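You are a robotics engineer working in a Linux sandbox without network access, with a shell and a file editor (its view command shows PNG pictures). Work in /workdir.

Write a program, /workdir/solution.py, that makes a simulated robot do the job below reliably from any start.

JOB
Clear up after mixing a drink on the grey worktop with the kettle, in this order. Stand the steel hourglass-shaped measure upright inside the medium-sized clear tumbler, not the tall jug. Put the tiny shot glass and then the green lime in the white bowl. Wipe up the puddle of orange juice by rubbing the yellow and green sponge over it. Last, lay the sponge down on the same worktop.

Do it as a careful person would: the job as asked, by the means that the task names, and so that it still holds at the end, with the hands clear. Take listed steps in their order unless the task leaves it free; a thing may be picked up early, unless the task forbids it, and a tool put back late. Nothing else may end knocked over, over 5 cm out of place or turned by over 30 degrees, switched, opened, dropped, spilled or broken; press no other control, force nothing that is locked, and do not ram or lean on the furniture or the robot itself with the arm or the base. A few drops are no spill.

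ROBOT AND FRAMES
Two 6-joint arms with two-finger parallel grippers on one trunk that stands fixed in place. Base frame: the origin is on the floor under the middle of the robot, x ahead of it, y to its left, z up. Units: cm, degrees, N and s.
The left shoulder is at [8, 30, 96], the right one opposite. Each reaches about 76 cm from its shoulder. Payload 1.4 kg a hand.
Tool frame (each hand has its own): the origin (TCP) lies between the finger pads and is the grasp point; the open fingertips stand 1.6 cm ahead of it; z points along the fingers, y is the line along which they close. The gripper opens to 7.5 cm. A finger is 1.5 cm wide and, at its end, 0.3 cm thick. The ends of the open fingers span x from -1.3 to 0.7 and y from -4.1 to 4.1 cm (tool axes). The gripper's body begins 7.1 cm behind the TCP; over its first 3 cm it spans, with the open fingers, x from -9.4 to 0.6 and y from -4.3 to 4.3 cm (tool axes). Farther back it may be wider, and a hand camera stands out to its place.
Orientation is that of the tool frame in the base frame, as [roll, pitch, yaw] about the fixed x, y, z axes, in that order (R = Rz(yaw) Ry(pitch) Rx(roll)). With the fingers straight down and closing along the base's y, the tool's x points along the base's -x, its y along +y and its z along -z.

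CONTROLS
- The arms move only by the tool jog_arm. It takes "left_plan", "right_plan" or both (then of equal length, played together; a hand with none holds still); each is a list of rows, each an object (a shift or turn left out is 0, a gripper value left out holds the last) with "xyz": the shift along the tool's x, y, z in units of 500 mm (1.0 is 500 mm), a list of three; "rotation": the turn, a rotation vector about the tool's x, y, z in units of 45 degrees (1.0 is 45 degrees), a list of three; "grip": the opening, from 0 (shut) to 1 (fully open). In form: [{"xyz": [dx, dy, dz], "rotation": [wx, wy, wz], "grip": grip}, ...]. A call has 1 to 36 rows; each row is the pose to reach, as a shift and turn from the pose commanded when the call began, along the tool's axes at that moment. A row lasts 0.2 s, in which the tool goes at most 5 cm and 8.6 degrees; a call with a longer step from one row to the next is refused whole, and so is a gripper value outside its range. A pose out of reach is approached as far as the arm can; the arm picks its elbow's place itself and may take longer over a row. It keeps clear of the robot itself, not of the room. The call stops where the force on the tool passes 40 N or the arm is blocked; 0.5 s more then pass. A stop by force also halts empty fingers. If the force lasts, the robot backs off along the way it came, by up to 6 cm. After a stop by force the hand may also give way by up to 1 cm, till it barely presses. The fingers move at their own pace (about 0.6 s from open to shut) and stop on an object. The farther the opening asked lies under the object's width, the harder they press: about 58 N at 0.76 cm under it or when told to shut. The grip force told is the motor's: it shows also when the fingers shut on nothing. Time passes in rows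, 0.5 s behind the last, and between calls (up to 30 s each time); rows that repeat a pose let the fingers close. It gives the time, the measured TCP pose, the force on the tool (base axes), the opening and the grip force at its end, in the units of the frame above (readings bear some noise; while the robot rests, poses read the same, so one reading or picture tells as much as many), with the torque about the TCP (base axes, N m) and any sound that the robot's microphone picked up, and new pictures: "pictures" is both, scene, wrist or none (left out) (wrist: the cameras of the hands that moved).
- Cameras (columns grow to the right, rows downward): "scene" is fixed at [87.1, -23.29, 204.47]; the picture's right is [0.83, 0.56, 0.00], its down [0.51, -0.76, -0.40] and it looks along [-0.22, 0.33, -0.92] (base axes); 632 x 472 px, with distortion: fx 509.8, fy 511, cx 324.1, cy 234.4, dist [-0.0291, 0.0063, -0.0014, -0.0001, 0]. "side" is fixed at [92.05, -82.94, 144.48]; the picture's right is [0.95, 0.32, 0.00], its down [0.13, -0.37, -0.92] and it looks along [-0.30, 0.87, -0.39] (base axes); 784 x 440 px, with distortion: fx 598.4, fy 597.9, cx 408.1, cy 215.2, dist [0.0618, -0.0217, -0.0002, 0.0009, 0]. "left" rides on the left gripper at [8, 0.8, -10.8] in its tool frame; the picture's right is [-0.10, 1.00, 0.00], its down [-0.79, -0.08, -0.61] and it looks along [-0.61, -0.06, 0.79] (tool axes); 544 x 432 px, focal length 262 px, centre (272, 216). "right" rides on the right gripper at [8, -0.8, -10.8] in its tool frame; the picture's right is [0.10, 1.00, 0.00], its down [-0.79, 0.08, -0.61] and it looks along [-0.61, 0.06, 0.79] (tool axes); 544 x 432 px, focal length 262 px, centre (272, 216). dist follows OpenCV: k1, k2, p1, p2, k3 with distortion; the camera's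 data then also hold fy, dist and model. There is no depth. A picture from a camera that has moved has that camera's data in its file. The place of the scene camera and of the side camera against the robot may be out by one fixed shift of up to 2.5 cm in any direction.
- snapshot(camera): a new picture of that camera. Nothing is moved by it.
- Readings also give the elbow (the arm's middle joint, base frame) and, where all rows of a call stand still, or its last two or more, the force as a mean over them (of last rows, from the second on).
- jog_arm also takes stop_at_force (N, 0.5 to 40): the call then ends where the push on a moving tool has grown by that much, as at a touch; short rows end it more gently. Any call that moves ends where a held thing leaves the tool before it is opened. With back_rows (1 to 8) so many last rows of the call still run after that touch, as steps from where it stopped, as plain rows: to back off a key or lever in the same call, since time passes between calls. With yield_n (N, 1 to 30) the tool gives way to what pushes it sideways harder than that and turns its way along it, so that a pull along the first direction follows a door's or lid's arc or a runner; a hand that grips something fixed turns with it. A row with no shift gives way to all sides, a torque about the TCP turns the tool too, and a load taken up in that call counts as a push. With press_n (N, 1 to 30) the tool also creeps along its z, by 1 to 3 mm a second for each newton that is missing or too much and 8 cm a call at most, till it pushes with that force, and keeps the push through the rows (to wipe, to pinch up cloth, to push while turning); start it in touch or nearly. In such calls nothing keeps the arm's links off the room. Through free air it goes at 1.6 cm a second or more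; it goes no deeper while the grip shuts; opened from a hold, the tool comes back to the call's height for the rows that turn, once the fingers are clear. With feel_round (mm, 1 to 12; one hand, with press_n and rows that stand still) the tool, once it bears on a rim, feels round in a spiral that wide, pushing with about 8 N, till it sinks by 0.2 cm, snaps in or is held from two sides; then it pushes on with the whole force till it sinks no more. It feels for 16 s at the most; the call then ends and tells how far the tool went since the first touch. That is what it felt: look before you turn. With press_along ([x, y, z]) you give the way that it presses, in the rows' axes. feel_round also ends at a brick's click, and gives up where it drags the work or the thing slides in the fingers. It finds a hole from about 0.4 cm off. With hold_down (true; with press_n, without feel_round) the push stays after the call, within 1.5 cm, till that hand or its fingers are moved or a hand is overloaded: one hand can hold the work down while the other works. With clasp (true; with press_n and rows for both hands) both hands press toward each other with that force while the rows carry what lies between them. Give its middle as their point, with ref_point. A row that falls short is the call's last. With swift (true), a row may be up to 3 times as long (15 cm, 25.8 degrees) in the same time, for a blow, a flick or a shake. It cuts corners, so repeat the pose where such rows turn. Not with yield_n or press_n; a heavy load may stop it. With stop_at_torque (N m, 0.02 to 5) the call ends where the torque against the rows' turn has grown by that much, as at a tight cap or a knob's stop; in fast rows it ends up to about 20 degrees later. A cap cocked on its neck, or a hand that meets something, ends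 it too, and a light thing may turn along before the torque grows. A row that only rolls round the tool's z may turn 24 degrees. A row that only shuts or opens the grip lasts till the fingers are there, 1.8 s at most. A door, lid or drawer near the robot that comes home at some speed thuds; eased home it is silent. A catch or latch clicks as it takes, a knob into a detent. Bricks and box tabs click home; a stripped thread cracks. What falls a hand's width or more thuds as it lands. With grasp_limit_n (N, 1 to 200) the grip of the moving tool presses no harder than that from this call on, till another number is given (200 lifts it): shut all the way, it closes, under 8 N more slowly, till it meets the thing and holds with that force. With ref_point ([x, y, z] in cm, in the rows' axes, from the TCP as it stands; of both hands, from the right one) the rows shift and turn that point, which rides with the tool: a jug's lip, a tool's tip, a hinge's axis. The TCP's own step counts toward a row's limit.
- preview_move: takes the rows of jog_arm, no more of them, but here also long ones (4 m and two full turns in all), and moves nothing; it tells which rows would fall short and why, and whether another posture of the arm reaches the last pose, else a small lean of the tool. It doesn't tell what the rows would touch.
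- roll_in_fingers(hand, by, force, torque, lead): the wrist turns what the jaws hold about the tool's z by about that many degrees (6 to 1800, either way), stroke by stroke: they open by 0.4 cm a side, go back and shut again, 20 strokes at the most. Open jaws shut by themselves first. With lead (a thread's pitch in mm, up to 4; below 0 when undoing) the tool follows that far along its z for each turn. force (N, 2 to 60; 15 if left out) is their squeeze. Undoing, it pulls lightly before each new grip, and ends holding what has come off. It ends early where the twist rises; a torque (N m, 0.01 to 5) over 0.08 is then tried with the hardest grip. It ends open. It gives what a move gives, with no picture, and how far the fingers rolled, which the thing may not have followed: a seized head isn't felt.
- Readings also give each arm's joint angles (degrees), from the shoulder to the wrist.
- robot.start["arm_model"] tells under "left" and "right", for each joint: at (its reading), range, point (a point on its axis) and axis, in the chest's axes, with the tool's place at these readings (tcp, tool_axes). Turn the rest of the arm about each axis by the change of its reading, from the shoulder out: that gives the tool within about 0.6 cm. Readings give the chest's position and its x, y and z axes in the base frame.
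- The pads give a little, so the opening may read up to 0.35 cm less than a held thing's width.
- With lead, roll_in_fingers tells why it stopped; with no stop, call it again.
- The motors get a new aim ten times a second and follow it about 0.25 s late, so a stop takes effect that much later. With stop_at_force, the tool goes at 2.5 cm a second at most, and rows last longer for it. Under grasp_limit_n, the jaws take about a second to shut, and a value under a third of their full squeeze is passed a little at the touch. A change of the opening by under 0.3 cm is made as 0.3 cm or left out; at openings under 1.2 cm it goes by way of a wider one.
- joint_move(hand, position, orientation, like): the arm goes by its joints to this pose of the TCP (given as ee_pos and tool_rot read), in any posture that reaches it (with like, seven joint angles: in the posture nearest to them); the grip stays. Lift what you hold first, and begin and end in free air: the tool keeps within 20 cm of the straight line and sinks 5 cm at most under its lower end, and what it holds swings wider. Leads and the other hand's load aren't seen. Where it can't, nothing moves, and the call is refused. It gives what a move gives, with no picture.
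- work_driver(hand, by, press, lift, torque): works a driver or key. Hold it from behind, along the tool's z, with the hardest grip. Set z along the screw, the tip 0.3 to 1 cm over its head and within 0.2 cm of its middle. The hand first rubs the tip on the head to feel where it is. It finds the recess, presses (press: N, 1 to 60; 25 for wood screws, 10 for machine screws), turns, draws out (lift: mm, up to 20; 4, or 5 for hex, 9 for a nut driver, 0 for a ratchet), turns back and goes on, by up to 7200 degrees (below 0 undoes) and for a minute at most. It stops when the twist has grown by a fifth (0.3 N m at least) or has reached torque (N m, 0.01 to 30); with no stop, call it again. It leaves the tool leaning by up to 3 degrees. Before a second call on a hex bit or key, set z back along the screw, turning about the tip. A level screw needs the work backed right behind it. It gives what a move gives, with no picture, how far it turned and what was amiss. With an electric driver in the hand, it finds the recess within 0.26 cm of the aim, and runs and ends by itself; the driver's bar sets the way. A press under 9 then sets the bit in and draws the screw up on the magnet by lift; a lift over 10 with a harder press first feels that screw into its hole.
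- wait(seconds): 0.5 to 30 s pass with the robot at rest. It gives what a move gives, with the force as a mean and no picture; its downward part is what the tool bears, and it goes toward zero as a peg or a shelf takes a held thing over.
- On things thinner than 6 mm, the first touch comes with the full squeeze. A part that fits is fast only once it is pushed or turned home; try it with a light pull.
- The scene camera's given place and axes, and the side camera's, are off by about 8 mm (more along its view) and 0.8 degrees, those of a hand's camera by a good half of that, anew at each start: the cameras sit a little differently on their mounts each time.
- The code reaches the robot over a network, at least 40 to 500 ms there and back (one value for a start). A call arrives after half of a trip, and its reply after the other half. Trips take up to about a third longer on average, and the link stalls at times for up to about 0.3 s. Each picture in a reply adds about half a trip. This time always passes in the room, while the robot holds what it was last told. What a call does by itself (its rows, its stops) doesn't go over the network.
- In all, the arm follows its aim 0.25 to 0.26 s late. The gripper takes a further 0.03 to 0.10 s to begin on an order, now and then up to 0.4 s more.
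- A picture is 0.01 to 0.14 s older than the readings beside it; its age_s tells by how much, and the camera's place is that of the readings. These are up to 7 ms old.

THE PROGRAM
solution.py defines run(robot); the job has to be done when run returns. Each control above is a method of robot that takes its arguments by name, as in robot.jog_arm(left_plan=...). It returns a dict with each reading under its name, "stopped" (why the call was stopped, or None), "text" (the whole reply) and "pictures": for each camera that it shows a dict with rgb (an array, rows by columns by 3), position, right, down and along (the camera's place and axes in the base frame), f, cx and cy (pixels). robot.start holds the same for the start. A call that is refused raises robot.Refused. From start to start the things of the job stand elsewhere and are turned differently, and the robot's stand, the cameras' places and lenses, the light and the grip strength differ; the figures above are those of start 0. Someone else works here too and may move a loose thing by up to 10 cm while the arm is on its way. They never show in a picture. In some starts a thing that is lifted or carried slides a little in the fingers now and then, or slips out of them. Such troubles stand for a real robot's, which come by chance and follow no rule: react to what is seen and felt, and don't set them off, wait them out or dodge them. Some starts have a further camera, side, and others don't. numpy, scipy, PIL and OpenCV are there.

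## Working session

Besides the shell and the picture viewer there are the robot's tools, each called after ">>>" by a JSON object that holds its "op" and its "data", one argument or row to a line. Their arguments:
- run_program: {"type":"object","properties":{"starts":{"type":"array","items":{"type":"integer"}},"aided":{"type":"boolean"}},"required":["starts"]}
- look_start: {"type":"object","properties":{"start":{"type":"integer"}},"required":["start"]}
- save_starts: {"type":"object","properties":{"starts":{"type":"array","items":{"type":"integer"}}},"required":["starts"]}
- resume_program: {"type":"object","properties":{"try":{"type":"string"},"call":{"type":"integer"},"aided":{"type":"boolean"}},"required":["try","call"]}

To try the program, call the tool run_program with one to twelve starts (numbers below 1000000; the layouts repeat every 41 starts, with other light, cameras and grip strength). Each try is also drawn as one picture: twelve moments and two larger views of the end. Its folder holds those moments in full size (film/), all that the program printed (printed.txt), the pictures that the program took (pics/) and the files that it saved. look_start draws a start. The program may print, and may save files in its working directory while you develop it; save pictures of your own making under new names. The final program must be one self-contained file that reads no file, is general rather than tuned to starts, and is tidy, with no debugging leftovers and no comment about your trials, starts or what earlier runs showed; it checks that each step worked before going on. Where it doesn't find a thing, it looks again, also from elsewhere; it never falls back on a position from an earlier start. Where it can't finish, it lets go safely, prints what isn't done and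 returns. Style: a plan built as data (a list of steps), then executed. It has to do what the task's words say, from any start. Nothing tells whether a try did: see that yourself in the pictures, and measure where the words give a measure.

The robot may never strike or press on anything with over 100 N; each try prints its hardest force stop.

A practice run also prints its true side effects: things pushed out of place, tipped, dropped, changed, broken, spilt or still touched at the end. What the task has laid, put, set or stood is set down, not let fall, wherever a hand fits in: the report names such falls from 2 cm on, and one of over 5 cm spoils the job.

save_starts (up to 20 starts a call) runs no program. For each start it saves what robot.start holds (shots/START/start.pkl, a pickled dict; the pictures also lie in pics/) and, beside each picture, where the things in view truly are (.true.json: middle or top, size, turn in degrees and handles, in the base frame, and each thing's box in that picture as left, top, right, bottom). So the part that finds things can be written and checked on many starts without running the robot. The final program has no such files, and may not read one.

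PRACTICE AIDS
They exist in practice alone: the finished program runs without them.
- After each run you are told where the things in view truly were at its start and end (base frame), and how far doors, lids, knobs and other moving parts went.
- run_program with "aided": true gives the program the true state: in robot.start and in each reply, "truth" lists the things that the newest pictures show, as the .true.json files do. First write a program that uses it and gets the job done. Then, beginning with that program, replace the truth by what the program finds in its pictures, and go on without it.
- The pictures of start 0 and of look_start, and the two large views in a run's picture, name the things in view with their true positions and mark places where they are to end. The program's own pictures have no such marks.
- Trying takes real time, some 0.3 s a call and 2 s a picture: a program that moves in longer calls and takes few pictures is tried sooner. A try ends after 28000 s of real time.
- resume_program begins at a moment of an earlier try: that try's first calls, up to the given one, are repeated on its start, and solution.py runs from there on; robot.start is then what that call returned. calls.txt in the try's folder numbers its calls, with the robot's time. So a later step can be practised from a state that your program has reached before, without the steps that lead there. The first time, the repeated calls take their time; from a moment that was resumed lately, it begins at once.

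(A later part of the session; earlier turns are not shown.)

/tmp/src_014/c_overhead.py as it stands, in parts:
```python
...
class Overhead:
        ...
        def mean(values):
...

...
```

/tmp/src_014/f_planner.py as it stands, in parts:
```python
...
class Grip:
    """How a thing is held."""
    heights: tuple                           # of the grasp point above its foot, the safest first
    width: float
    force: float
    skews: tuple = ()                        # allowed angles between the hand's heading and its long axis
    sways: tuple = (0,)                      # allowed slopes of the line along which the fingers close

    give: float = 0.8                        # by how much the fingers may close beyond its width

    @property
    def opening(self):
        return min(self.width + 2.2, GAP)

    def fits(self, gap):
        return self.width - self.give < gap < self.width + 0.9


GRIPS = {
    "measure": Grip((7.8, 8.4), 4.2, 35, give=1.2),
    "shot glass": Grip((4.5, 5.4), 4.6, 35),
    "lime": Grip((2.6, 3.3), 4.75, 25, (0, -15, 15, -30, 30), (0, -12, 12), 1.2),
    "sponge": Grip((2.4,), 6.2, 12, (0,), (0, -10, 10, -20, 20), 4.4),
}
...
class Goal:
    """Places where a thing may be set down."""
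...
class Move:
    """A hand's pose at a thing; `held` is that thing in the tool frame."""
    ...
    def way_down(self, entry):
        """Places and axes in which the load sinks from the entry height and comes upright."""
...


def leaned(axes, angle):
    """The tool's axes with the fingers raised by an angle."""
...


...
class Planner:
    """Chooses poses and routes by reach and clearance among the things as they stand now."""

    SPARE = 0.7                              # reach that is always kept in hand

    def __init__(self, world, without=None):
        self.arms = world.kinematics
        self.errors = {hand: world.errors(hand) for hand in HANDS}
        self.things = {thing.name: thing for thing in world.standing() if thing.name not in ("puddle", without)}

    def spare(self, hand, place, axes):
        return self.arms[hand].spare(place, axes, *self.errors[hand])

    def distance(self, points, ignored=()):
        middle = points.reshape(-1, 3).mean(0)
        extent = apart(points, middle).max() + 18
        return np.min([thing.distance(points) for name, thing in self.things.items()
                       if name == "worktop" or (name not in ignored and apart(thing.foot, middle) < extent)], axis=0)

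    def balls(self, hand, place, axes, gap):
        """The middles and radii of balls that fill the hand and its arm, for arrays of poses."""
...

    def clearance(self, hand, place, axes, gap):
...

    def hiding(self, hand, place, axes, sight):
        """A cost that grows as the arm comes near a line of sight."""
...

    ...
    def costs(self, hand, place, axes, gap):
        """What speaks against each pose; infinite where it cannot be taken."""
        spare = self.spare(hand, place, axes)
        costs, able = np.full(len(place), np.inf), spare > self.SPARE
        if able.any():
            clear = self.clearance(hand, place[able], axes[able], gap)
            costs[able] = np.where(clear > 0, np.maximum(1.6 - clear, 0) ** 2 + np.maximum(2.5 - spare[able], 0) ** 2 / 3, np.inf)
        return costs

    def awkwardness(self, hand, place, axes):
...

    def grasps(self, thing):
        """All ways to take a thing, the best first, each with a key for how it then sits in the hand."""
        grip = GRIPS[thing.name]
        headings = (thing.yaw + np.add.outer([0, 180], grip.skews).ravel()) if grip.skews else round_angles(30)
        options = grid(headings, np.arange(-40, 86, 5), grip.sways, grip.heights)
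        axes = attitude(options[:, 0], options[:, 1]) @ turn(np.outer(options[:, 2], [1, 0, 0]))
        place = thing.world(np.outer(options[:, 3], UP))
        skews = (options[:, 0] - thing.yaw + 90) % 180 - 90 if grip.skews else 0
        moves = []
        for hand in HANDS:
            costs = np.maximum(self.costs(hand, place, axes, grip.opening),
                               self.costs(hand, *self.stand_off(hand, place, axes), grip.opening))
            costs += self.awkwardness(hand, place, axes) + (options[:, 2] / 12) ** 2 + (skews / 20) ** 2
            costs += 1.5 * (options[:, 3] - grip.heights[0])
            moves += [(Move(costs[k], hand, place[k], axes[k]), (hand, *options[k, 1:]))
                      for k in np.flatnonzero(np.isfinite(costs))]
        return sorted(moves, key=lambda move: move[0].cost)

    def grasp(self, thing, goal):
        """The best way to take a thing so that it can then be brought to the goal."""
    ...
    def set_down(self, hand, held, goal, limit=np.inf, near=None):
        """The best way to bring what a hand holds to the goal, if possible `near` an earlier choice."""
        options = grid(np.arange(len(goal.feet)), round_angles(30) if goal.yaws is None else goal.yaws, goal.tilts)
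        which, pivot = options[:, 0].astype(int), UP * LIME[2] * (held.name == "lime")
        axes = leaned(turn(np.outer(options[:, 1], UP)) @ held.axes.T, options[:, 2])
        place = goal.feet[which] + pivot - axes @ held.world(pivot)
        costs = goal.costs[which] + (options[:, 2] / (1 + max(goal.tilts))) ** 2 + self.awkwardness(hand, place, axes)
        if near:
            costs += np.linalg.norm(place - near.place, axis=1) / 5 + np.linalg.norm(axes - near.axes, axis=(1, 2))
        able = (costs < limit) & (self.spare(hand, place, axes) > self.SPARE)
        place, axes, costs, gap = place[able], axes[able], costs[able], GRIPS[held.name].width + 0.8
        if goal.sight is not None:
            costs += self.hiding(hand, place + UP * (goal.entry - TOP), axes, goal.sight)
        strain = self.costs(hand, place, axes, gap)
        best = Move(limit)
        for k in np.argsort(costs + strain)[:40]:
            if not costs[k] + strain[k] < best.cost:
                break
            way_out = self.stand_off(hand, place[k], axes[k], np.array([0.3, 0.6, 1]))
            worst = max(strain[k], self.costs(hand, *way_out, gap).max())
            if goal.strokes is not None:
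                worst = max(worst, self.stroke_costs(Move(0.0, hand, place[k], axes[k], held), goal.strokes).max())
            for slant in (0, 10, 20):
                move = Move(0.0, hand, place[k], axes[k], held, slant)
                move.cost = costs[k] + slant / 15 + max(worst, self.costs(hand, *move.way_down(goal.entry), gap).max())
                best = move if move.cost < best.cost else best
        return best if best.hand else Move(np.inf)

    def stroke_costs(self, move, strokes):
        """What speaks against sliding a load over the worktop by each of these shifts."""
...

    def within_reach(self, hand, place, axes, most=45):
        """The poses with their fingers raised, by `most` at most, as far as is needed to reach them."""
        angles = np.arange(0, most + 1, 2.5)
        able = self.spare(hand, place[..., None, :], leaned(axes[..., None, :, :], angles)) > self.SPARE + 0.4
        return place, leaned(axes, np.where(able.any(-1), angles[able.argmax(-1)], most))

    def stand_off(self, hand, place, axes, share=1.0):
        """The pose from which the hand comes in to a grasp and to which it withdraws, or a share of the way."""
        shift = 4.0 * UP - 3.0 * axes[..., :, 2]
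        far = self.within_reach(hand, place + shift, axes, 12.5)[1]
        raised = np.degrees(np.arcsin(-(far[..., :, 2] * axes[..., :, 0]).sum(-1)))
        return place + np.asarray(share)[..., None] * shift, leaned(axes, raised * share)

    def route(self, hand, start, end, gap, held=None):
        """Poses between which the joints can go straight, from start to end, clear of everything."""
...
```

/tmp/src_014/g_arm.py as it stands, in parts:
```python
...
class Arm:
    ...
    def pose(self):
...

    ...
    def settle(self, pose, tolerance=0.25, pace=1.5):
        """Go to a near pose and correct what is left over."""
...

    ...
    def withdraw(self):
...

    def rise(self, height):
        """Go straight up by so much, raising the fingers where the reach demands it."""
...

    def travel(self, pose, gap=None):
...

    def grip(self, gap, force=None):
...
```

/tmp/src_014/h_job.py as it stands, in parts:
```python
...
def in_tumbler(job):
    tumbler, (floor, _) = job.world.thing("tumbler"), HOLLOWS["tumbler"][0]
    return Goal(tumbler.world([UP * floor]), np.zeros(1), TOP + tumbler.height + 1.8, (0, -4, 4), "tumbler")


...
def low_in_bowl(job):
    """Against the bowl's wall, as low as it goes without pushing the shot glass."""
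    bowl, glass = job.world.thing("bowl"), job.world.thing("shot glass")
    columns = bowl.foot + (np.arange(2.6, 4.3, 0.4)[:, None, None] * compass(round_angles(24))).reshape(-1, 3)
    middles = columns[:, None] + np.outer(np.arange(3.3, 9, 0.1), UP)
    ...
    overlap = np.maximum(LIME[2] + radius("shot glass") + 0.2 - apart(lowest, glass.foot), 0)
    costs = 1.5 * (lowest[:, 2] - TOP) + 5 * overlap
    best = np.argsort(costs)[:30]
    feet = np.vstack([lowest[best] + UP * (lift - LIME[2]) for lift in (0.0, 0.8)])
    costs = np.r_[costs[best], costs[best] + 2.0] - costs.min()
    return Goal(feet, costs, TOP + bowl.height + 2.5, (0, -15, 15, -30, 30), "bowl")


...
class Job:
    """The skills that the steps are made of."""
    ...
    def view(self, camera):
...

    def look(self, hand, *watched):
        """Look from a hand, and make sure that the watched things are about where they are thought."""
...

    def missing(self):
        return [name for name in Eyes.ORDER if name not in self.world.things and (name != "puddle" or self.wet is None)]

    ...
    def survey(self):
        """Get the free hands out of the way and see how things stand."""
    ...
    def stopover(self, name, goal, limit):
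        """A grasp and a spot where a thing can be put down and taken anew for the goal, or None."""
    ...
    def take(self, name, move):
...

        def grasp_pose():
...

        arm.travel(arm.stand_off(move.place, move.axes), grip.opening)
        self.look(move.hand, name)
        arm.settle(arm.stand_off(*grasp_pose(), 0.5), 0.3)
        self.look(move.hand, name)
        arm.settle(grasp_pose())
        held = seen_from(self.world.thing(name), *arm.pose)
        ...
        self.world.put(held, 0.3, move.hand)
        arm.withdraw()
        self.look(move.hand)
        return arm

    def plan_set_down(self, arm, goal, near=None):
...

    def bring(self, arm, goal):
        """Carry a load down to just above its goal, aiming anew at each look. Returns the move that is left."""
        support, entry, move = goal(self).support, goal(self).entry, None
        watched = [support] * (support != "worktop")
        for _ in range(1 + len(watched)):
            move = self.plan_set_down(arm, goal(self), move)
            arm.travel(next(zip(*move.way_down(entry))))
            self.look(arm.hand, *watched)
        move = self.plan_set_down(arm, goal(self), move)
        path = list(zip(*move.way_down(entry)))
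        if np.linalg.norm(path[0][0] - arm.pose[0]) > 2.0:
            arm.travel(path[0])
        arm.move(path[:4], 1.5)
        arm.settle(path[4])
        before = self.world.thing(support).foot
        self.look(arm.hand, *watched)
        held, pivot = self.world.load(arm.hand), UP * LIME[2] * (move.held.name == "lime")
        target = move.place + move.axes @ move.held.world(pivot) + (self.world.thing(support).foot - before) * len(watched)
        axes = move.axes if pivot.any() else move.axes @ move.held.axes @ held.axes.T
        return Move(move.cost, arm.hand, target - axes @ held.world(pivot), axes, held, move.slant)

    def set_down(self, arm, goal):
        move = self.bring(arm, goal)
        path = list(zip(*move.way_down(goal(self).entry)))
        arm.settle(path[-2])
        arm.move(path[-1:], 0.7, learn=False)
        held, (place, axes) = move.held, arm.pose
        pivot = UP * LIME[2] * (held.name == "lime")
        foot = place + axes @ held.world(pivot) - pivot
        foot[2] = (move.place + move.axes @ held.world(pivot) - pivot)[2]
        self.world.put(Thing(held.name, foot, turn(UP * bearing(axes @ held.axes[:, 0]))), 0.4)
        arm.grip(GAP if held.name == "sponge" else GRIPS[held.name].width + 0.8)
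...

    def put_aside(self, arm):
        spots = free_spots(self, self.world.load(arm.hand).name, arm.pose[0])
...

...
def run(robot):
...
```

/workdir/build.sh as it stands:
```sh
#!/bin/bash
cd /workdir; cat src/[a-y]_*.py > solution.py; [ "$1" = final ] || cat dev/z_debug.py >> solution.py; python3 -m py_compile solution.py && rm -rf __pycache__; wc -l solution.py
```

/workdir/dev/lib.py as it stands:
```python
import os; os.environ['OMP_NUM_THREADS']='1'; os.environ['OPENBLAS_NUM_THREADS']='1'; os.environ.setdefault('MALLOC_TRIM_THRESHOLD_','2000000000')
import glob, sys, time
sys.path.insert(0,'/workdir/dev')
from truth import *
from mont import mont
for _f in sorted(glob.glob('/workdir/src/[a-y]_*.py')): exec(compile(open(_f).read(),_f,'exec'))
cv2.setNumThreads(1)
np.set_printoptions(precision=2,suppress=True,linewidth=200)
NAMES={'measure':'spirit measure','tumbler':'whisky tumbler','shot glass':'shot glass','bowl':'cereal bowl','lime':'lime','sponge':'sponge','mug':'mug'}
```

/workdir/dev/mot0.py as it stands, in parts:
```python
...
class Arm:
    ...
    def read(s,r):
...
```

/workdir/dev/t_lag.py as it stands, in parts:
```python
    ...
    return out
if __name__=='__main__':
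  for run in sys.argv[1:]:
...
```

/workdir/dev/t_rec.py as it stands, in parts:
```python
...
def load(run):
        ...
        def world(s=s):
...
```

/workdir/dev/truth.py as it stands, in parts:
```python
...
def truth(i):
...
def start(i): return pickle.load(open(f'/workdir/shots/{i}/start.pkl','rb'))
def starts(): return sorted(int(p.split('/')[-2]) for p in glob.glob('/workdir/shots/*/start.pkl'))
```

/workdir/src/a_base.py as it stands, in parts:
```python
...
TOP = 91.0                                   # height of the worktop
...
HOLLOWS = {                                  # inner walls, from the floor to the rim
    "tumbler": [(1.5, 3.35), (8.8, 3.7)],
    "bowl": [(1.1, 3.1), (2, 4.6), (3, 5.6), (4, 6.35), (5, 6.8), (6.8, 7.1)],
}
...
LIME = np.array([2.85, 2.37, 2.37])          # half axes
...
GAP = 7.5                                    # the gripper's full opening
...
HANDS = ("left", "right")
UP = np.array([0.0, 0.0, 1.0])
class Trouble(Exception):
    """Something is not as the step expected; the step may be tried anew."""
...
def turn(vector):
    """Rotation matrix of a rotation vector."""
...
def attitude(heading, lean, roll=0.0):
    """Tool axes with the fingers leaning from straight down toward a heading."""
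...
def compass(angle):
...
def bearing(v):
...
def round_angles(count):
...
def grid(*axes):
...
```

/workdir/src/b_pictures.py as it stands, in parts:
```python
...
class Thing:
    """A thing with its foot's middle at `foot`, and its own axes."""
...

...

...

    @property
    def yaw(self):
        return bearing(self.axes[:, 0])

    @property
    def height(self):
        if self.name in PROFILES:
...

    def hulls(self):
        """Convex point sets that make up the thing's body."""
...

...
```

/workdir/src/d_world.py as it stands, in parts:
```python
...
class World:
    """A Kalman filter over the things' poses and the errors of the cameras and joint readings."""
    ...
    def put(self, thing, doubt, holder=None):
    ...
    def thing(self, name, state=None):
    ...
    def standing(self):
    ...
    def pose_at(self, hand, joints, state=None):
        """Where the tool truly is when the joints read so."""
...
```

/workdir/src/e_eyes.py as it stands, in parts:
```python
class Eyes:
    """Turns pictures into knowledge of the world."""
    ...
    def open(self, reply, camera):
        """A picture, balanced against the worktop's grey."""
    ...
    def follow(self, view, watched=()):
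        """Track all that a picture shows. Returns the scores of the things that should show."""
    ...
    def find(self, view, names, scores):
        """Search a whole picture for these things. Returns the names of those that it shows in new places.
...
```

```bash
cd /workdir && cat > /tmp/sub.py <<'EOF'
def sub(f,a,b):
    f='/workdir/src/'+f; s=open(f).read(); assert s.count(a)==1,(f,a,s.count(a)); open(f,'w').write(s.replace(a,b))
EOF
cat > /tmp/p.py <<'EOF'
from sub import sub
F='f_planner.py'
sub(F,'''    heights: tuple                           # of the grasp point above its foot, the safest first
''','''    seats: tuple                             # (height of a point on its axis, how far that is ahead of the TCP, cost)
''')
sub(F,'''fingers close

    give''','''fingers close
    give''')
sub(F,'''    "measure": Grip((7.8, 8.4), 4.2, 35, give=1.2),
    "shot glass": Grip((4.5, 5.4), 4.6, 35),
    "lime": Grip((2.6, 3.3), 4.75, 25, (0, -15, 15, -30, 30), (0, -12, 12), 1.2),
    "sponge": Grip((2.4,), 6.2, 12, (0,), (0, -10, 10, -20, 20), 4.4),''','''    "measure": Grip(((7.8, 0, 0), (8.4, 0.1, 1), (8.5, 0.8, 2.5)), 4.2, 35, give=1.2),
    "shot glass": Grip(((4.5, 0, 0), (5.3, 0.1, 1.2), (5.7, 0.7, 3), (5.9, 1.5, 8)), 4.6, 35),
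    "lime": Grip(((2.5, 0.2, 0), (2.7, 0.7, 1.2)), 4.75, 25, (0, -15, 15, -30, 30), (0, -12, 12), 1.2),
    "sponge": Grip(((2.4, 0, 0),), 6.2, 12, (0,), (0, -10, 10, -20, 20), 4.4),''')
sub(F,"SPARE = 0.7  ","SPARE = 0.3  ")
sub(F,'''        return np.min([thing.distance(points) for name, thing in self.things.items()
''','''        return np.min([thing.distance(points) + 0.5 * (name == self.target) for name, thing in self.things.items()
''')
sub(F,'''if thing.name not in ("puddle", without)}
''','''if thing.name not in ("puddle", without)}
        self.target = None                   # a wide container, to which the fingers may come closer
''')
sub(F,'''            costs[able] = np.where(clear > 0, np.maximum(1.6 - clear, 0) ** 2 + np.maximum(2.5 - spare[able], 0) ** 2 / 3, np.inf)
''','''            costs[able] = (np.interp(clear, [0, 0.4, 0.9, 1.6], [5, 1.8, 0.5, 0], np.inf)
                           + np.interp(spare[able], [self.SPARE, 0.8, 1.5, 2.5], [4, 1.2, 0.35, 0]))
''')
sub(F,'''        options = grid(headings, np.arange(-40, 86, 5), grip.sways, grip.heights)
        axes = attitude(options[:, 0], options[:, 1]) @ turn(np.outer(options[:, 2], [1, 0, 0]))
        place = thing.world(np.outer(options[:, 3], UP))
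''','''        options = grid(headings, np.r_[-40:50:5, 50:86:2.5], grip.sways, range(len(grip.seats)))
        axes = attitude(options[:, 0], options[:, 1]) @ turn(np.outer(options[:, 2], [1, 0, 0]))
        height, ahead, risk = np.array(grip.seats)[options[:, 3].astype(int)].T
        place = thing.world(np.outer(height, UP)) - ahead[:, None] * axes[:, :, 2]
''')
sub(F,'''            costs += self.awkwardness(hand, place, axes) + (options[:, 2] / 12) ** 2 + (skews / 20) ** 2
            costs += 1.5 * (options[:, 3] - grip.heights[0])
''','''            costs += self.awkwardness(hand, place, axes) + (options[:, 2] / 12) ** 2 + (skews / 20) ** 2 + risk
''')
sub(F,'''        headings = (thing.yaw + np.add.outer([0, 180], grip.skews).ravel()) if grip.skews else round_angles(30)
''','''        headings = (thing.yaw + np.add.outer([0, 180], grip.skews).ravel()) if grip.skews else round_angles(40)
''')
sub(F,"round_angles(30) if goal.yaws is None","round_angles(40) if goal.yaws is None")
sub(F,'''        options = grid(np.arange(len(goal.feet)),''','''        self.target = "bowl" if goal.support == "bowl" else None
        options = grid(np.arange(len(goal.feet)),''')
sub(F,"> self.SPARE + 0.4","> self.SPARE + 0.7")
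J='h_job.py'
sub(J,'''    tumbler, (floor, _) = job.world.thing("tumbler"), HOLLOWS["tumbler"][0]
    return Goal(tumbler.world([UP * floor]), np.zeros(1), TOP + tumbler.height + 1.8, (0, -4, 4), "tumbler")''',
'''    """In the middle of its floor, or a little nearer and higher where the reach demands it."""
    tumbler, (floor, _) = job.world.thing("tumbler"), HOLLOWS["tumbler"][0]
    shifts = grid([0, -0.6], [0], [0, 0.8])
    return Goal(tumbler.foot + UP * floor + shifts, 3.5 * abs(shifts).sum(1), TOP + tumbler.height + 1.8, (0, -4, 4), "tumbler")''')
sub(J,'''    costs = 1.5 * (lowest[:, 2] - TOP) + 5 * overlap
    best = np.argsort(costs)[:30]
    feet = np.vstack([lowest[best] + UP * (lift - LIME[2]) for lift in (0.0, 0.8)])
    costs = np.r_[costs[best], costs[best] + 2.0] - costs.min()
''','''    costs = 3 * (lowest[:, 2] - TOP) + 8 * overlap
    best, lifts = np.argsort(costs)[:20], np.array([0.0, 0.6, 1.3, 2.2])
    feet = np.vstack([lowest[best] + UP * (lift - LIME[2]) for lift in lifts])
    costs = np.add.outer(3 * lifts, costs[best]).ravel() - costs.min()
''')
sub(J,"np.arange(2.6, 4.3, 0.4)","np.arange(2.4, 4.3, 0.3)")
sub(J,"grip.heights[0]","grip.seats[0][0]")
EOF
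cd /tmp && python3 p.py && cd /workdir && cat > dev/t_plan.py <<'EOF'
from t_rec import *
def world_from_truth(i,seed=None):
    f=f'/tmp/w{i}.pkl'
    r=start(i); W=World(r)
    if os.path.exists(f): D=pickle.load(open(f,'rb'))
    else:
        T=truth(i); E=Eyes(W); v=E.open(r,'scene'); E.find(v,Eyes.ORDER,{})
        off=np.r_[np.array(T['cereal bowl']['centre'][:2])-W.thing('bowl').foot[:2],0]; D={}
        for n in list(W.things):
            t=W.thing(n); t.foot=t.foot+off
            if n in NAMES and NAMES[n] in T and n!='mug': t.foot=np.r_[T[NAMES[n]]['centre'][:2],TOP]
            if n=='mug': t.axes=turn(UP*-160)
            D[n]=dict(t.__dict__)
        pickle.dump(D,open(f,'wb')); W=World(r)
    for n,d in D.items(): W.put(Thing(**d),0.1)
    if seed is not None:
        g=np.random.default_rng(seed+i*100)
        for h in HANDS: W.state[W.slots[h,'joints']]=g.normal(size=9)*np.array(W.SPREADS['joints'])*0.7
    J=Job.__new__(Job); J.world=W; J.sponge_home=W.thing('sponge').foot; J.spill=W.thing('puddle').foot
    return J
def lean(a): return np.degrees(np.arccos(-a[2,2]))
def sim(J,name,goal,out):
    W=J.world; t0=time.time()
    def do(move,g):
        P=Planner(W); park=W.pose_at(move.hand,Job.PARKED); h=move.hand
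        try:
            P.route(h,park,P.stand_off(h,move.place,move.axes),GRIPS[name].opening)
            P=Planner(W,name); c0=P.clearance(h,move.place[None],move.axes[None],GRIPS[name].opening)[0]; s0=P.spare(h,move.place,move.axes)
            d=P.set_down(h,move.held,g); P=Planner(W,name); way=d.way_down(g.entry)
            c1=P.clearance(h,*way,GRIPS[name].width+.8).min(); s1=P.spare(h,*way).min()
            P.route(h,P.stand_off(h,move.place,move.axes),next(zip(*way)),GRIPS[name].width,move.held)
            pv=UP*LIME[2]*(name=='lime')
            W.put(Thing(name,d.place+d.axes@move.held.world(pv)-pv,turn(UP*bearing(d.axes@move.held.axes[:,0]))),0.1)
            Planner(W).route(h,P.stand_off(h,d.place,d.axes),park,GRIPS[name].width+.8)
        except Trouble as e: out.append(f'NOROUTE({e})'); return
        out.append(f'{name[:3]} {h[0]}{lean(move.axes):.0f}/{lean(d.axes):.0f} {move.cost:.0f}'+(f' c{c0:.1f}/{c1:.1f}' if min(c0,c1)<0.6 else '')+(f' s{s0:.1f}/{s1:.1f}' if min(s0,s1)<0.8 else '')+(f' z{W.thing(name).foot[2]-TOP+LIME[2]:.1f}' if name=='lime' and g.support=='bowl' else ''))
    move=Planner(W,name).grasp(W.thing(name),goal(J))
    if move.cost>12:
        s=J.stopover(name,goal,move.cost)
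        if s:
            out.append(f'R({move.cost:.0f})'); do(*s); move=Planner(W,name).grasp(W.thing(name),goal(J))
    if not move.hand: out.append(name[:3]+' FAIL')
    else: do(move,goal(J))
    out.append(f'[{time.time()-t0:.0f}s]|')
if __name__=='__main__':
  seed=int(os.environ['SEED']) if 'SEED' in os.environ else None
  for i in [int(a) for a in sys.argv[1:]] or starts():
    J=world_from_truth(i,seed); out=[]
    for name,goal in (("measure", in_tumbler), ("shot glass", at_side_of_bowl),("lime", low_in_bowl), ("sponge", on_puddle)): sim(J,name,goal,out)
    print(i,' '.join(out),flush=True)
EOF
export MALLOC_TRIM_THRESHOLD_=2000000000 MALLOC_MMAP_THRESHOLD_=2000000000; (timeout 500 python3 dev/t_plan.py 0 9 2 3 4 > /tmp/a.log 2>&1 &) ; timeout 500 python3 dev/t_plan.py 5 16 7 10 18 34; sleep 5; cat /tmp/a.log
```

```text
5 mea l72/76 9 [1s]| sho r65/65 8 [2s]| lim l45/60 7 c1.8/-0.2 z4.9 [3s]| spo r45/45 2 [1s]|
16 mea l80/80 7 [2s]| sho l63/67 8 [2s]| lim r61/61 12 c1.5/-0.2 s2.9/0.6 z5.3 [26s]| spo r45/45 2 [2s]|
7 mea l35/35 1 c4.9/0.6 [2s]| sho l45/49 8 c0.5/1.9 [2s]| lim l45/60 4 c1.2/0.4 z4.5 [13s]| spo r35/35 1 [1s]|
10 mea l40/40 2 c4.9/0.6 [2s]| sho l55/59 5 c1.7/0.3 s3.3/0.8 [2s]| lim r41/41 6 c0.6/0.3 z4.5 [23s]| spo l50/50 2 [1s]|
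18 mea l60/60 3 c2.2/0.5 [2s]| sho r57/57 3 [1s]| lim r50/50 7 c1.7/0.0 z4.9 [11s]| spo r40/40 1 [1s]|
34 mea l72/76 7 [1s]| sho r52/52 1 [2s]| lim r35/35 3 c1.1/0.0 z4.5 [5s]| spo r51/51 6 [1s]|
0 mea l65/65 4 c2.4/0.6 [2s]| sho FAIL [3s]| lim r58/58 10 c1.4/-0.4 z3.6 [27s]| spo r51/51 5 [1s]|
9 mea l72/76 7 [1s]| sho r63/63 7 c0.4/1.1 [2s]| lim l45/60 7 c1.8/-0.2 z4.9 [14s]| spo l50/50 2 [1s]|
2 mea l40/40 2 c4.4/0.6 [2s]| sho r60/60 3 [2s]| lim r45/30 6 c1.1/0.3 z4.5 [3s]| spo r30/30 2 [1s]|
3 mea l30/30 1 [1s]| sho r57/57 2 [2s]| lim r40/40 3 c1.8/0.1 z4.5 [5s]| spo r35/35 1 [1s]|
4 mea l35/35 1 c6.3/0.6 [2s]| sho l55/55 2 [3s]| lim r35/35 3 c1.8/0.3 z4.5 [5s]| spo l40/40 1 [1s]|
```

```bash
cd /workdir && cat > /tmp/t0.py <<'EOF'
import sys; sys.path.insert(0,'/workdir/dev')
from t_plan import *
J=world_from_truth(0); W=J.world; out=[]
for t in W.standing(): print(t.name,t.foot)
sim(J,'measure',in_tumbler,out)
P=Planner(W,'shot glass'); t=W.thing('shot glass'); b=bearing(t.foot-P.arms['left'].foot)
for h,a in ((5.7,.7),(5.9,1.5),(6.0,2.0)):
  for dh in (-9,0,9):
    for L in (62.5,65,67.5,70):
        ax=attitude(b+dh,L); p=t.world(UP*h)-a*ax[:,2]
        pts,r=P.balls('left',p[None],ax[None],6.8)
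        cl={n:(th.distance(pts)-r).min() for n,th in P.things.items()}
        so=P.stand_off('left',p,ax)
        print(h,a,dh,L,'spare %.2f'%P.spare('left',p,ax),'so %.2f'%P.spare('left',*so),{n[:3]:round(float(c),1) for n,c in cl.items() if c<2})
EOF
python3 /tmp/t0.py
```

```text
worktop [49.12 51.51 91.  ]
puddle [60.85 -0.73 91.  ]
lime [51.6 11.6 91. ]
sponge [ 52.6 -15.7  91. ]
bowl [72.3 -9.9 91. ]
kettle [86.26 36.18 91.  ]
mug [64.48 38.99 91.  ]
tumbler [70.9 10.4 91. ]
shot glass [80.2 15.2 91. ]
measure [67.4 23.8 91. ]
5.7 0.7 -9 62.5 spare -4.72 so 0.13 {'wor': 1.3, 'tum': -0.9, 'mea': -0.1}
5.7 0.7 -9 65 spare -3.85 so 0.97 {'wor': 0.6, 'tum': -0.9, 'mea': -0.1}
5.7 0.7 -9 67.5 spare -3.03 so 1.07 {'wor': -0.1, 'tum': -1.0, 'mea': -0.1}
5.7 0.7 -9 70 spare -2.24 so 1.18 {'wor': -0.7, 'tum': -1.1, 'mea': 0.0}
5.7 0.7 0 62.5 spare -4.49 so 0.43 {'wor': 1.3, 'tum': -0.9, 'mea': -0.6}
5.7 0.7 0 65 spare -3.62 so 1.27 {'wor': 0.6, 'tum': -1.1, 'mea': -0.9}
5.7 0.7 0 67.5 spare -2.79 so 1.38 {'wor': -0.1, 'tum': -1.1, 'mea': -1.0}
5.7 0.7 0 70 spare -2.00 so 1.48 {'wor': -0.7, 'tum': -1.2, 'mea': -1.1}
5.7 0.7 9 62.5 spare -4.72 so 0.13 {'wor': 1.3, 'tum': -0.6, 'mea': -1.3}
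5.7 0.7 9 65 spare -3.86 so 0.97 {'wor': 0.6, 'tum': -0.6, 'mea': -1.7}
5.7 0.7 9 67.5 spare -3.03 so 1.07 {'wor': -0.1, 'tum': -0.7, 'mea': -2.0}
5.7 0.7 9 70 spare -2.24 so 1.17 {'wor': -0.7, 'tum': -1.0, 'mea': -2.3}
5.9 1.5 -9 62.5 spare -4.22 so 0.60 {'wor': 1.9, 'tum': -1.0, 'mea': -0.3}
5.9 1.5 -9 65 spare -3.32 so 1.47 {'wor': 1.1, 'tum': -0.9, 'mea': -0.3}
5.9 1.5 -9 67.5 spare -2.46 so 1.60 {'wor': 0.5, 'tum': -0.9, 'mea': -0.2}
5.9 1.5 -9 70 spare -1.65 so 1.72 {'wor': -0.2, 'tum': -0.8, 'mea': -0.1}
5.9 1.5 0 62.5 spare -3.98 so 0.91 {'wor': 1.9, 'tum': -0.6, 'mea': -1.1}
5.9 1.5 0 65 spare -3.08 so 1.05 {'wor': 1.1, 'tum': -0.5, 'mea': -1.2}
5.9 1.5 0 67.5 spare -2.21 so 1.19 {'wor': 0.5, 'tum': -0.5, 'mea': -1.1}
5.9 1.5 0 70 spare -1.39 so 1.32 {'wor': -0.2, 'tum': -0.7, 'mea': -1.1}
5.9 1.5 9 62.5 spare -4.22 so 0.59 {'wor': 1.9, 'tum': -0.8, 'mea': -1.1}
5.9 1.5 9 65 spare -3.33 so 1.47 {'wor': 1.1, 'tum': -0.7, 'mea': -1.3}
5.9 1.5 9 67.5 spare -2.47 so 1.60 {'wor': 0.5, 'tum': -0.7, 'mea': -1.7}
5.9 1.5 9 70 spare -1.65 so 1.72 {'wor': -0.2, 'tum': -0.6, 'mea': -2.1}
6.0 2.0 -9 62.5 spare -3.91 so 0.89 {'tum': -0.6, 'mea': -0.4}
6.0 2.0 -9 65 spare -2.99 so 1.05 {'wor': 1.5, 'tum': -0.7, 'mea': -0.3}
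6.0 2.0 -9 67.5 spare -2.11 so 1.19 {'wor': 0.7, 'tum': -0.7, 'mea': -0.2}
6.0 2.0 -9 70 spare -1.28 so 1.34 {'wor': 0.0, 'tum': -0.7, 'mea': -0.1}
6.0 2.0 0 62.5 spare -3.66 so 1.21 {'tum': -0.2, 'mea': -1.5}
6.0 2.0 0 65 spare -2.73 so 1.37 {'wor': 1.5, 'tum': -0.2, 'mea': -1.5}
6.0 2.0 0 67.5 spare -1.85 so 1.52 {'wor': 0.7, 'tum': -0.2, 'mea': -1.4}
6.0 2.0 0 70 spare -1.01 so 1.67 {'wor': 0.0, 'tum': -0.4, 'mea': -1.4}
6.0 2.0 9 62.5 spare -3.91 so 0.88 {'tum': -0.3, 'mea': -1.5}
6.0 2.0 9 65 spare -2.99 so 1.04 {'wor': 1.5, 'tum': -0.3, 'mea': -1.8}
6.0 2.0 9 67.5 spare -2.11 so 1.19 {'wor': 0.7, 'tum': -0.2, 'mea': -1.8}
6.0 2.0 9 70 spare -1.28 so 1.33 {'wor': 0.0, 'tum': -0.3, 'mea': -1.9}
```

View /workdir/start0/pics/000_side.png

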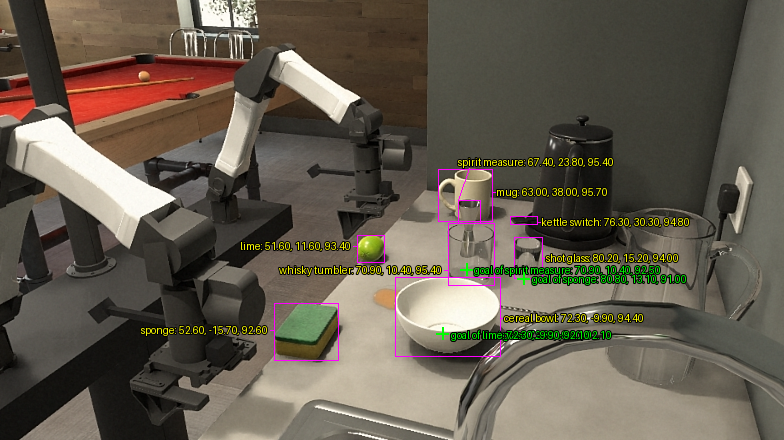

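```bash
cd /workdir && cat > /tmp/p.py <<'EOF'
from sub import sub
F='f_planner.py'
sub(F,'''        shift = 4.0 * UP - 3.0 * axes[..., :, 2]
        far = self.within_reach(hand, place + shift, axes, 12.5)[1]
        raised = np.degrees(np.arcsin(-(far[..., :, 2] * axes[..., :, 0]).sum(-1)))
        return place + np.asarray(share)[..., None] * shift, leaned(axes, raised * share)
''','''        up, back, part = 4.0 * UP, -3.0 * axes[..., :, 2], np.asarray(share)[..., None]
        far = self.within_reach(hand, place + up + back, axes, 12.5)[1]
        raised = np.degrees(np.arcsin(-(far[..., :, 2] * axes[..., :, 0]).sum(-1)))
        return place + up * part + back * part ** 2, leaned(axes, raised * share)
''')
J='h_job.py'
s=open('/workdir/src/'+J).read()
a=s.index('    def look(self'); b=s.index('    def missing(self')
s=s[:a]+'''    def look(self, hand):
        self.eyes.follow(self.view(hand))

    def aim(self, hand, name, overhead):
        """Look from a hand, and from `overhead` or if in doubt, to make sure where a thing is."""
        def sure(camera, watched, margin):
            return self.eyes.follow(self.view(camera), watched).get(name, 0) > World.SEEN[name] + margin

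        if overhead and sure("scene", [name], 0.2):
            self.look(hand)
        elif not sure(hand, [name], 0.08) and (overhead or not sure("scene", [name], 0.2)):
            raise Trouble(f"the {name} is not where it was")

'''+s[b:]
a=s.index('    def bring(self'); b=s.index('    def put_aside(self')
s=s[:a]+'''    def bring(self, arm, goal):
        """Carry a load down to just above its goal, aiming anew at each look. Returns the move."""
        support, entry, move = goal(self).support, goal(self).entry, None
        for overhead in (True, False):
            move = self.plan_set_down(arm, goal(self), move)
            arm.travel(next(zip(*move.way_down(entry))))
            if support == "worktop":
                self.look(arm.hand)
            else:
                self.aim(arm.hand, support, overhead)
        move = self.plan_set_down(arm, goal(self), move)
        path = list(zip(*move.way_down(entry)))
        if np.linalg.norm(path[0][0] - arm.pose[0]) > 2.0:
            arm.travel(path[0])
        arm.settle(path[0], 0.4)
        arm.move(path[1:5], 1.5)
        arm.settle(path[5])
        return move

    def set_down(self, arm, goal):
        move = self.bring(arm, goal)
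        arm.move([(move.place, move.axes)], 0.7, learn=False)
        held, (place, axes) = move.held, arm.pose
        pivot = UP * LIME[2] * (held.name == "lime")
        foot = place + axes @ held.world(pivot) - pivot
        foot[2] = (move.place + move.axes @ held.world(pivot) - pivot)[2]
        self.world.put(Thing(held.name, foot, turn(UP * bearing(axes @ held.axes[:, 0]))), 0.4)
        arm.grip(GAP if held.name == "sponge" else GRIPS[held.name].width + 0.8)
        arm.withdraw()

'''+s[b:]
open('/workdir/src/'+J,'w').write(s)
sub(J,'''        self.look(move.hand, name)
        arm.settle(arm.stand_off(*grasp_pose(), 0.5), 0.3)
        self.look(move.hand, name)
''','''        self.aim(move.hand, name, True)
        arm.settle(arm.stand_off(*grasp_pose(), 0.6), 0.3)
        self.aim(move.hand, name, False)
''')
sub(J,'''                arm.withdraw()
        self.survey()''','''                arm.withdraw()
                arm.rise(max(TOP + 16 - arm.pose[0][2], 0.5))
        self.survey()''')
EOF
cd /tmp && python3 p.py && cd /workdir && cat > /tmp/t1.py <<'EOF'
import sys; sys.path.insert(0,'/workdir/dev')
from t_plan import *
for i in (16,18,3,2):
    J=world_from_truth(i); W=J.world; out=[]
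    sim(J,'measure',in_tumbler,out); b=W.thing('bowl'); row=[]
    r=bearing(b.foot-W.kinematics['right'].foot)
    for a in round_angles(8):
        W.put(Thing('shot glass',b.foot+UP*1.1+1.4*compass(a),np.eye(3)),0.1)
        P=Planner(W,'lime'); g=low_in_bowl(J); m=P.grasp(W.thing('lime'),g)
        if m.hand:
            d=P.set_down(m.hand,m.held,g); row.append(f'{a:.0f}:{m.hand[0]}{m.cost:.1f}/z{(d.place+d.axes@m.held.world(UP*LIME[2]))[2]-TOP:.1f}')
        else: row.append(f'{a:.0f}:-')
    print(i,f'radial {r:.0f}',' '.join(row),flush=True)
EOF
export MALLOC_TRIM_THRESHOLD_=2000000000 MALLOC_MMAP_THRESHOLD_=2000000000; time python3 /tmp/t1.py
```

```text
16 radial 21 0:l5.9/z4.5 45:l7.9/z4.9 90:r9.3/z4.5 135:r11.9/z5.3 180:r10.4/z4.5 225:r11.4/z4.9 270:l6.7/z4.9 315:l6.6/z4.5
18 radial 13 0:r6.4/z4.5 45:r6.5/z4.5 90:r7.1/z4.9 135:r9.9/z5.3 180:r10.4/z4.9 225:r9.0/z4.5 270:r10.3/z4.9 315:r6.7/z4.9
3 radial 25 0:r2.8/z4.5 45:r2.8/z4.5 90:r3.6/z4.9 135:r5.5/z4.9 180:r3.4/z4.5 225:r3.1/z4.5 270:r5.1/z4.9 315:r3.6/z4.9
2 radial 16 0:r5.6/z4.5 45:r5.9/z4.5 90:r6.5/z4.5 135:r6.7/z4.5 180:r5.1/z4.5 225:r5.4/z4.5 270:r7.1/z4.9 315:r6.7/z4.9
real	5m4.335s
user	5m4.080s
sys	0m0.160s
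```

```bash
cd /workdir && cat > /tmp/t2.py <<'EOF'
import sys; sys.path.insert(0,'/workdir/dev')
from t_plan import *
import cProfile,pstats
J=world_from_truth(10); W=J.world; out=[]
sim(J,'measure',in_tumbler,out); sim(J,'shot glass',at_side_of_bowl,out)
P=Planner(W,'lime'); g=low_in_bowl(J)
cProfile.run("m=P.grasp(W.thing('lime'),g)",'/tmp/prof'); print(m.cost); pstats.Stats('/tmp/prof').sort_stats('cumtime').print_stats(14)
EOF
export MALLOC_TRIM_THRESHOLD_=2000000000 MALLOC_MMAP_THRESHOLD_=2000000000; python3 /tmp/t2.py | cut -c1-130
```

```text
6.231482348254721
Fri Dec 25 20:14:18 2026    /tmp/prof

         570063 function calls in 26.528 seconds

   Ordered by: cumulative time
   List reduced from 155 to 14 due to restriction <14>

   ncalls  tottime  percall  cumtime  percall filename:lineno(function)
        1    0.000    0.000   26.531   26.531 {built-in method builtins.exec}
        1    0.000    0.000   26.531   26.531 <string>:1(<module>)
        1    0.010    0.010   26.531   26.531 /workdir/src/f_planner.py:145(grasp)
      276    2.187    0.008   26.199    0.095 /workdir/src/f_planner.py:158(set_down)
     2365    7.368    0.003   12.884    0.005 /workdir/src/a_base.py:131(inverse)
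      838    0.011    0.000   10.507    0.013 /workdir/src/f_planner.py:80(spare)
      838    0.843    0.001   10.497    0.013 /workdir/src/a_base.py:153(spare)
      504    0.040    0.000    8.697    0.017 /workdir/src/f_planner.py:112(costs)
      411    0.020    0.000    7.827    0.019 /workdir/src/f_planner.py:96(clearance)
      411    0.086    0.000    6.596    0.016 /workdir/src/f_planner.py:83(distance)
     3159    2.390    0.001    5.784    0.002 /workdir/src/b_pictures.py:144(distance)
    23065    5.402    0.000    5.402    0.000 {method 'reduce' of 'numpy.ufunc' objects}
      278    0.169    0.001    4.125    0.015 /workdir/src/f_planner.py:122(awkwardness)
    11883    0.040    0.000    2.226    0.000 {method 'sum' of 'numpy.ndarray' objects}
```

```bash
cd /workdir && cat > /tmp/p.py <<'EOF'
from sub import sub
F='f_planner.py'
s=open('/workdir/src/'+F).read()
a=s.index('    def set_down(self'); b=s.index('    def stroke_costs(self')
s=s[:a]+'''    def placings(self, hand, held, goal, limit):
        """The reachable poses that put a load at the goal, and their costs without regard to clearance."""
        yaws, tilts = grid(round_angles(40) if goal.yaws is None else goal.yaws, goal.tilts).T
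        axes, pivot = leaned(turn(np.outer(yaws, UP)) @ held.axes.T, tilts), held.pivot
        offsets, middle = pivot - axes @ held.world(pivot), goal.feet.mean(0)
        hopeful = self.spare(hand, middle + offsets, axes) > -np.linalg.norm(goal.feet - middle, axis=1).max() - 1
        which, way = grid(np.arange(len(goal.feet)), np.flatnonzero(hopeful)).T
        place, axes = goal.feet[which] + offsets[way], axes[way]
        costs = goal.costs[which] + (tilts[way] / (1 + max(goal.tilts))) ** 2 + self.awkwardness(hand, place, axes)
        able = costs < limit
        able[able] = self.spare(hand, place[able], axes[able]) > self.SPARE
        return place[able], axes[able], costs[able]

    def set_down(self, hand, held, goal, limit=np.inf, near=None):
        """The best way to bring what a hand holds to the goal, if possible `near` an earlier choice."""
        self.target = "bowl" if goal.support == "bowl" else None
        place, axes, costs = self.placings(hand, held, goal, limit)
        if near:
            costs += np.linalg.norm(place - near.place, axis=1) / 5 + np.linalg.norm(axes - near.axes, axis=(1, 2))
        if goal.sight is not None:
            costs += self.hiding(hand, place + UP * (goal.entry - TOP), axes, goal.sight)
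        best, gap, order = Move(limit), GRIPS[held.name].width + 0.8, np.argsort(costs)
        for first in range(0, len(order), 150):
            batch = order[first:first + 150]
            if costs[batch[0]] >= best.cost:
                break
            strains = self.costs(hand, place[batch], axes[batch], gap)
            for _, strain, k in sorted(zip(costs[batch] + strains, strains, batch))[:20]:
                if costs[k] + strain >= best.cost:
                    break
                way_out = self.stand_off(hand, place[k], axes[k], np.array([0.3, 0.6, 1]))
                strain = max(strain, self.costs(hand, *way_out, gap).max())
                if goal.strokes is not None:
                    strain = max(strain, self.stroke_costs(Move(0.0, hand, place[k], axes[k], held), goal.strokes).max())
                for slant in (0, 10, 20):
                    move = Move(costs[k] + slant / 15, hand, place[k], axes[k], held, slant)
                    if move.cost + strain < best.cost:
                        move.cost += max(strain, self.costs(hand, *move.way_down(goal.entry), gap).max())
                        best = move if move.cost < best.cost else best
        return best if best.hand else Move(np.inf)

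'''+s[b:]
open('/workdir/src/'+F,'w').write(s)
sub(F,'''        options = grid(headings, np.r_[-40:50:5, 50:86:2.5], grip.sways,''','''        leans = np.r_[-40:70:5] if grip.skews else np.r_[-40:50:5, 50:86:2.5]
        options = grid(headings, leans, grip.sways,''')
sub('b_pictures.py','''    def hulls(self):''','''    @property
    def pivot(self):
        """The point about which it may be turned as it is set down."""
        return UP * LIME[2] * (self.name == "lime")

    def hulls(self):''')
sub('h_job.py','''        pivot = UP * LIME[2] * (held.name == "lime")
        foot = place + axes @ held.world(pivot) - pivot
        foot[2] = (move.place + move.axes @ held.world(pivot) - pivot)[2]
''','''        foot = place + axes @ held.world(held.pivot) - held.pivot
        foot[2] = (move.place + move.axes @ held.world(held.pivot) - held.pivot)[2]
''')
EOF
cd /tmp && python3 p.py && cd /workdir; export MALLOC_TRIM_THRESHOLD_=2000000000 MALLOC_MMAP_THRESHOLD_=2000000000; python3 /tmp/t2.py | cut -c1-130 | head -16;  (SEED=1 timeout 560 python3 dev/t_plan.py 1 3 5 7 9 11 13 15 17 19 23 25 27 29 31 33 35 37 39 > /tmp/a.log 2>&1 &) ; SEED=1 timeout 540 python3 dev/t_plan.py 2 4 6 8 10 12 14 16 18 20 22 24 26 28 30 32 34 36 38; sleep 5; cat /tmp/a.log
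```

```text
6.231482348254721
Fri Dec 25 20:14:55 2026    /tmp/prof

         568956 function calls in 4.770 seconds

   Ordered by: cumulative time
   List reduced from 157 to 14 due to restriction <14>

   ncalls  tottime  percall  cumtime  percall filename:lineno(function)
        1    0.000    0.000    4.771    4.771 {built-in method builtins.exec}
        1    0.000    0.000    4.771    4.771 <string>:1(<module>)
        1    0.005    0.005    4.771    4.771 /workdir/src/f_planner.py:146(grasp)
      190    0.024    0.000    4.638    0.024 /workdir/src/f_planner.py:172(set_down)
      421    0.024    0.000    3.343    0.008 /workdir/src/f_planner.py:112(costs)
      421    0.009    0.000    2.882    0.007 /workdir/src/f_planner.py:96(clearance)
      421    0.047    0.000    2.351    0.006 /workdir/src/f_planner.py:83(distance)
2 mea l45/45 2 c4.5/0.6 [1s]| sho r60/60 3 [1s]| lim r45/30 6 c1.1/0.3 z4.5 [2s]| spo r30/30 2 [1s]|
4 mea l35/35 1 c6.3/0.6 [1s]| sho l55/55 2 [1s]| lim r40/40 3 c1.8/0.1 s7.1/0.8 z4.5 [2s]| spo l40/40 1 [1s]|
6 mea l45/45 2 c6.3/0.6 [1s]| sho r45/45 0 [1s]| lim r45/30 3 c1.2/0.3 z4.5 [1s]| spo r35/35 1 [1s]|
8 mea r72/72 6 c3.4/0.4 [3s]| sho r55/55 2 [2s]| lim r35/35 4 c1.8/0.3 z4.5 [3s]| spo r35/35 1 [1s]|
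10 mea l40/40 2 c4.9/0.6 [2s]| sho l57/61 5 c1.1/0.2 [2s]| lim r37/37 5 c1.1/0.3 z4.5 [5s]| spo l50/50 2 [1s]|
12 mea l45/45 2 c3.2/0.6 [1s]| sho r55/55 1 [1s]| lim r30/30 2 c1.1/0.2 z4.5 [1s]| spo l50/50 2 [1s]|
14 mea l45/45 2 c6.4/0.6 [1s]| sho l55/55 2 [2s]| lim l40/40 5 c1.2/-0.1 z4.9 [2s]| spo l35/35 2 [1s]|
16 mea l80/80 7 s10.3/0.8 [1s]| sho l63/67 8 [2s]| lim r61/61 12 c1.5/-0.2 s2.9/0.6 z5.3 [5s]| spo r45/45 2 [1s]|
18 mea l60/60 3 c2.2/0.5 [2s]| sho r57/57 3 [1s]| lim r50/50 7 c1.7/0.0 z4.9 [2s]| spo r40/40 1 [1s]|
20 mea l50/50 2 c4.5/0.6 [1s]| sho r50/50 1 [1s]| lim r40/25 2 c1.2/0.4 z4.5 [1s]| spo r40/40 2 [2s]|
22 mea l40/40 2 c6.3/0.6 [1s]| sho l55/55 3 [2s]| lim l35/50 6 c1.1/-0.3 s7.3/0.5 z4.9 [2s]| spo r35/35 1 [1s]|
24 mea l63/63 3 c3.1/0.6 [1s]| sho r55/55 1 [1s]| lim r40/40 3 c1.8/0.1 z4.5 [1s]| spo r35/35 1 [1s]|
26 mea l52/52 3 c3.9/0.5 [1s]| sho r50/50 1 [1s]| lim r40/25 2 c1.2/0.4 z4.5 [1s]| spo r35/35 1 [1s]|
28 mea l63/63 3 c3.1/0.6 [1s]| sho r50/50 1 [1s]| lim r45/30 3 c1.2/0.3 z4.5 [2s]| spo l45/45 1 [1s]|
30 mea l65/65 4 c2.4/0.6 [2s]| sho r55/55 1 [2s]| lim r35/35 6 c1.1/0.1 z4.9 [4s]| spo r35/35 2 [1s]|
32 mea l65/65 4 c2.4/0.6 [1s]| sho r45/45 1 [1s]| lim r25/25 2 c1.1/0.4 z4.5 [1s]| spo r35/35 1 [1s]|
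34 mea l72/76 7 [2s]| sho r52/52 1 [2s]| lim r35/35 3 c1.1/0.0 z4.5 [2s]| spo r51/51 6 [1s]|
36 mea l57/57 3 c6.0/0.5 [2s]| sho r55/55 1 [1s]| lim r35/35 3 c1.1/0.0 z4.5 [2s]| spo r35/35 1 [0s]|
38 mea l40/40 2 c1.5/0.6 [1s]| sho l55/55 3 [1s]| lim r35/35 4 c1.1/0.1 z4.9 [2s]| spo r35/35 1 [0s]|
1 mea l35/35 1 c4.2/0.6 [2s]| sho l52/52 2 [2s]| lim l35/35 3 c1.8/0.3 z4.5 [2s]| spo l35/35 1 [1s]|
3 mea l35/35 1 c2.9/0.6 [1s]| sho l55/55 3 [2s]| lim r40/40 4 c1.8/0.1 z4.5 [2s]| spo r35/35 1 [0s]|
5 mea l72/76 9 [1s]| sho l63/67 8 [1s]| R(19) lim l45/30 2 lim r60/60 10 c1.8/-0.2 s6.8/0.7 z5.3 [40s]| spo r50/50 2 [1s]|
7 mea l35/35 1 c4.9/0.6 [1s]| sho l45/49 9 c0.5/1.9 s5.1/0.6 [1s]| lim l45/60 6 c1.8/0.4 s9.8/0.7 z4.5 [2s]| spo r35/35 1 [1s]|
9 mea l72/76 7 [1s]| sho r65/65 8 [1s]| lim l45/60 7 c1.2/-0.3 z4.5 [2s]| spo l50/50 2 [1s]|
11 mea l50/50 3 c3.6/0.6 [1s]| sho r55/55 1 [1s]| lim l30/45 5 c1.8/-0.1 z4.5 [2s]| spo r35/35 1 [1s]|
13 mea l68/68 5 c1.8/0.5 [2s]| sho r45/45 0 [1s]| lim r30/30 1 c1.1/0.3 z4.5 [1s]| spo r20/20 6 [1s]|
15 mea l50/50 2 c5.0/0.6 [1s]| sho r45/45 1 [1s]| lim r45/30 5 c1.2/0.3 z4.5 [2s]| spo r30/30 2 [1s]|
17 mea l60/60 3 c1.8/0.5 s11.3/0.8 [1s]| sho r45/45 0 [1s]| lim r30/30 1 c1.1/0.3 z4.5 [1s]| spo r35/35 2 [1s]|
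19 mea l65/65 4 c5.2/0.6 [1s]| sho r52/52 1 [1s]| lim r35/35 3 c1.8/0.3 z4.5 [2s]| spo r35/35 1 [1s]|
23 mea l63/63 3 c3.1/0.6 [2s]| sho r45/45 1 [1s]| lim l45/60 5 c1.2/-0.3 s16.2/0.5 z4.5 [2s]| spo l51/51 4 [1s]|
25 mea l45/45 2 c4.3/0.6 [1s]| sho r55/55 1 [1s]| lim r40/40 4 c1.8/0.1 z4.5 [2s]| spo r51/51 6 [1s]|
27 mea l55/55 3 c2.1/0.5 s14.3/0.7 [1s]| sho r50/50 1 [1s]| lim r35/35 2 c1.8/0.3 z4.5 [1s]| spo r30/30 2 [1s]|
29 mea l63/63 3 c3.1/0.6 [1s]| sho r55/55 2 [1s]| lim l40/55 4 c1.2/-0.2 z4.5 [2s]| spo r35/35 1 [1s]|
31 mea l55/55 3 c2.2/0.5 [2s]| sho l52/52 2 [2s]| lim r45/30 3 c1.2/0.2 z4.5 [2s]| spo r35/35 1 [1s]|
33 mea l30/30 1 [1s]| sho l55/55 2 [1s]| lim r50/35 4 c1.7/0.4 z4.5 [2s]| spo r35/35 2 [1s]|
```

```bash
cd /workdir && ./build.sh && python3 -m pyflakes solution.py 2>/dev/null | head
```

```text
1843 solution.py
```

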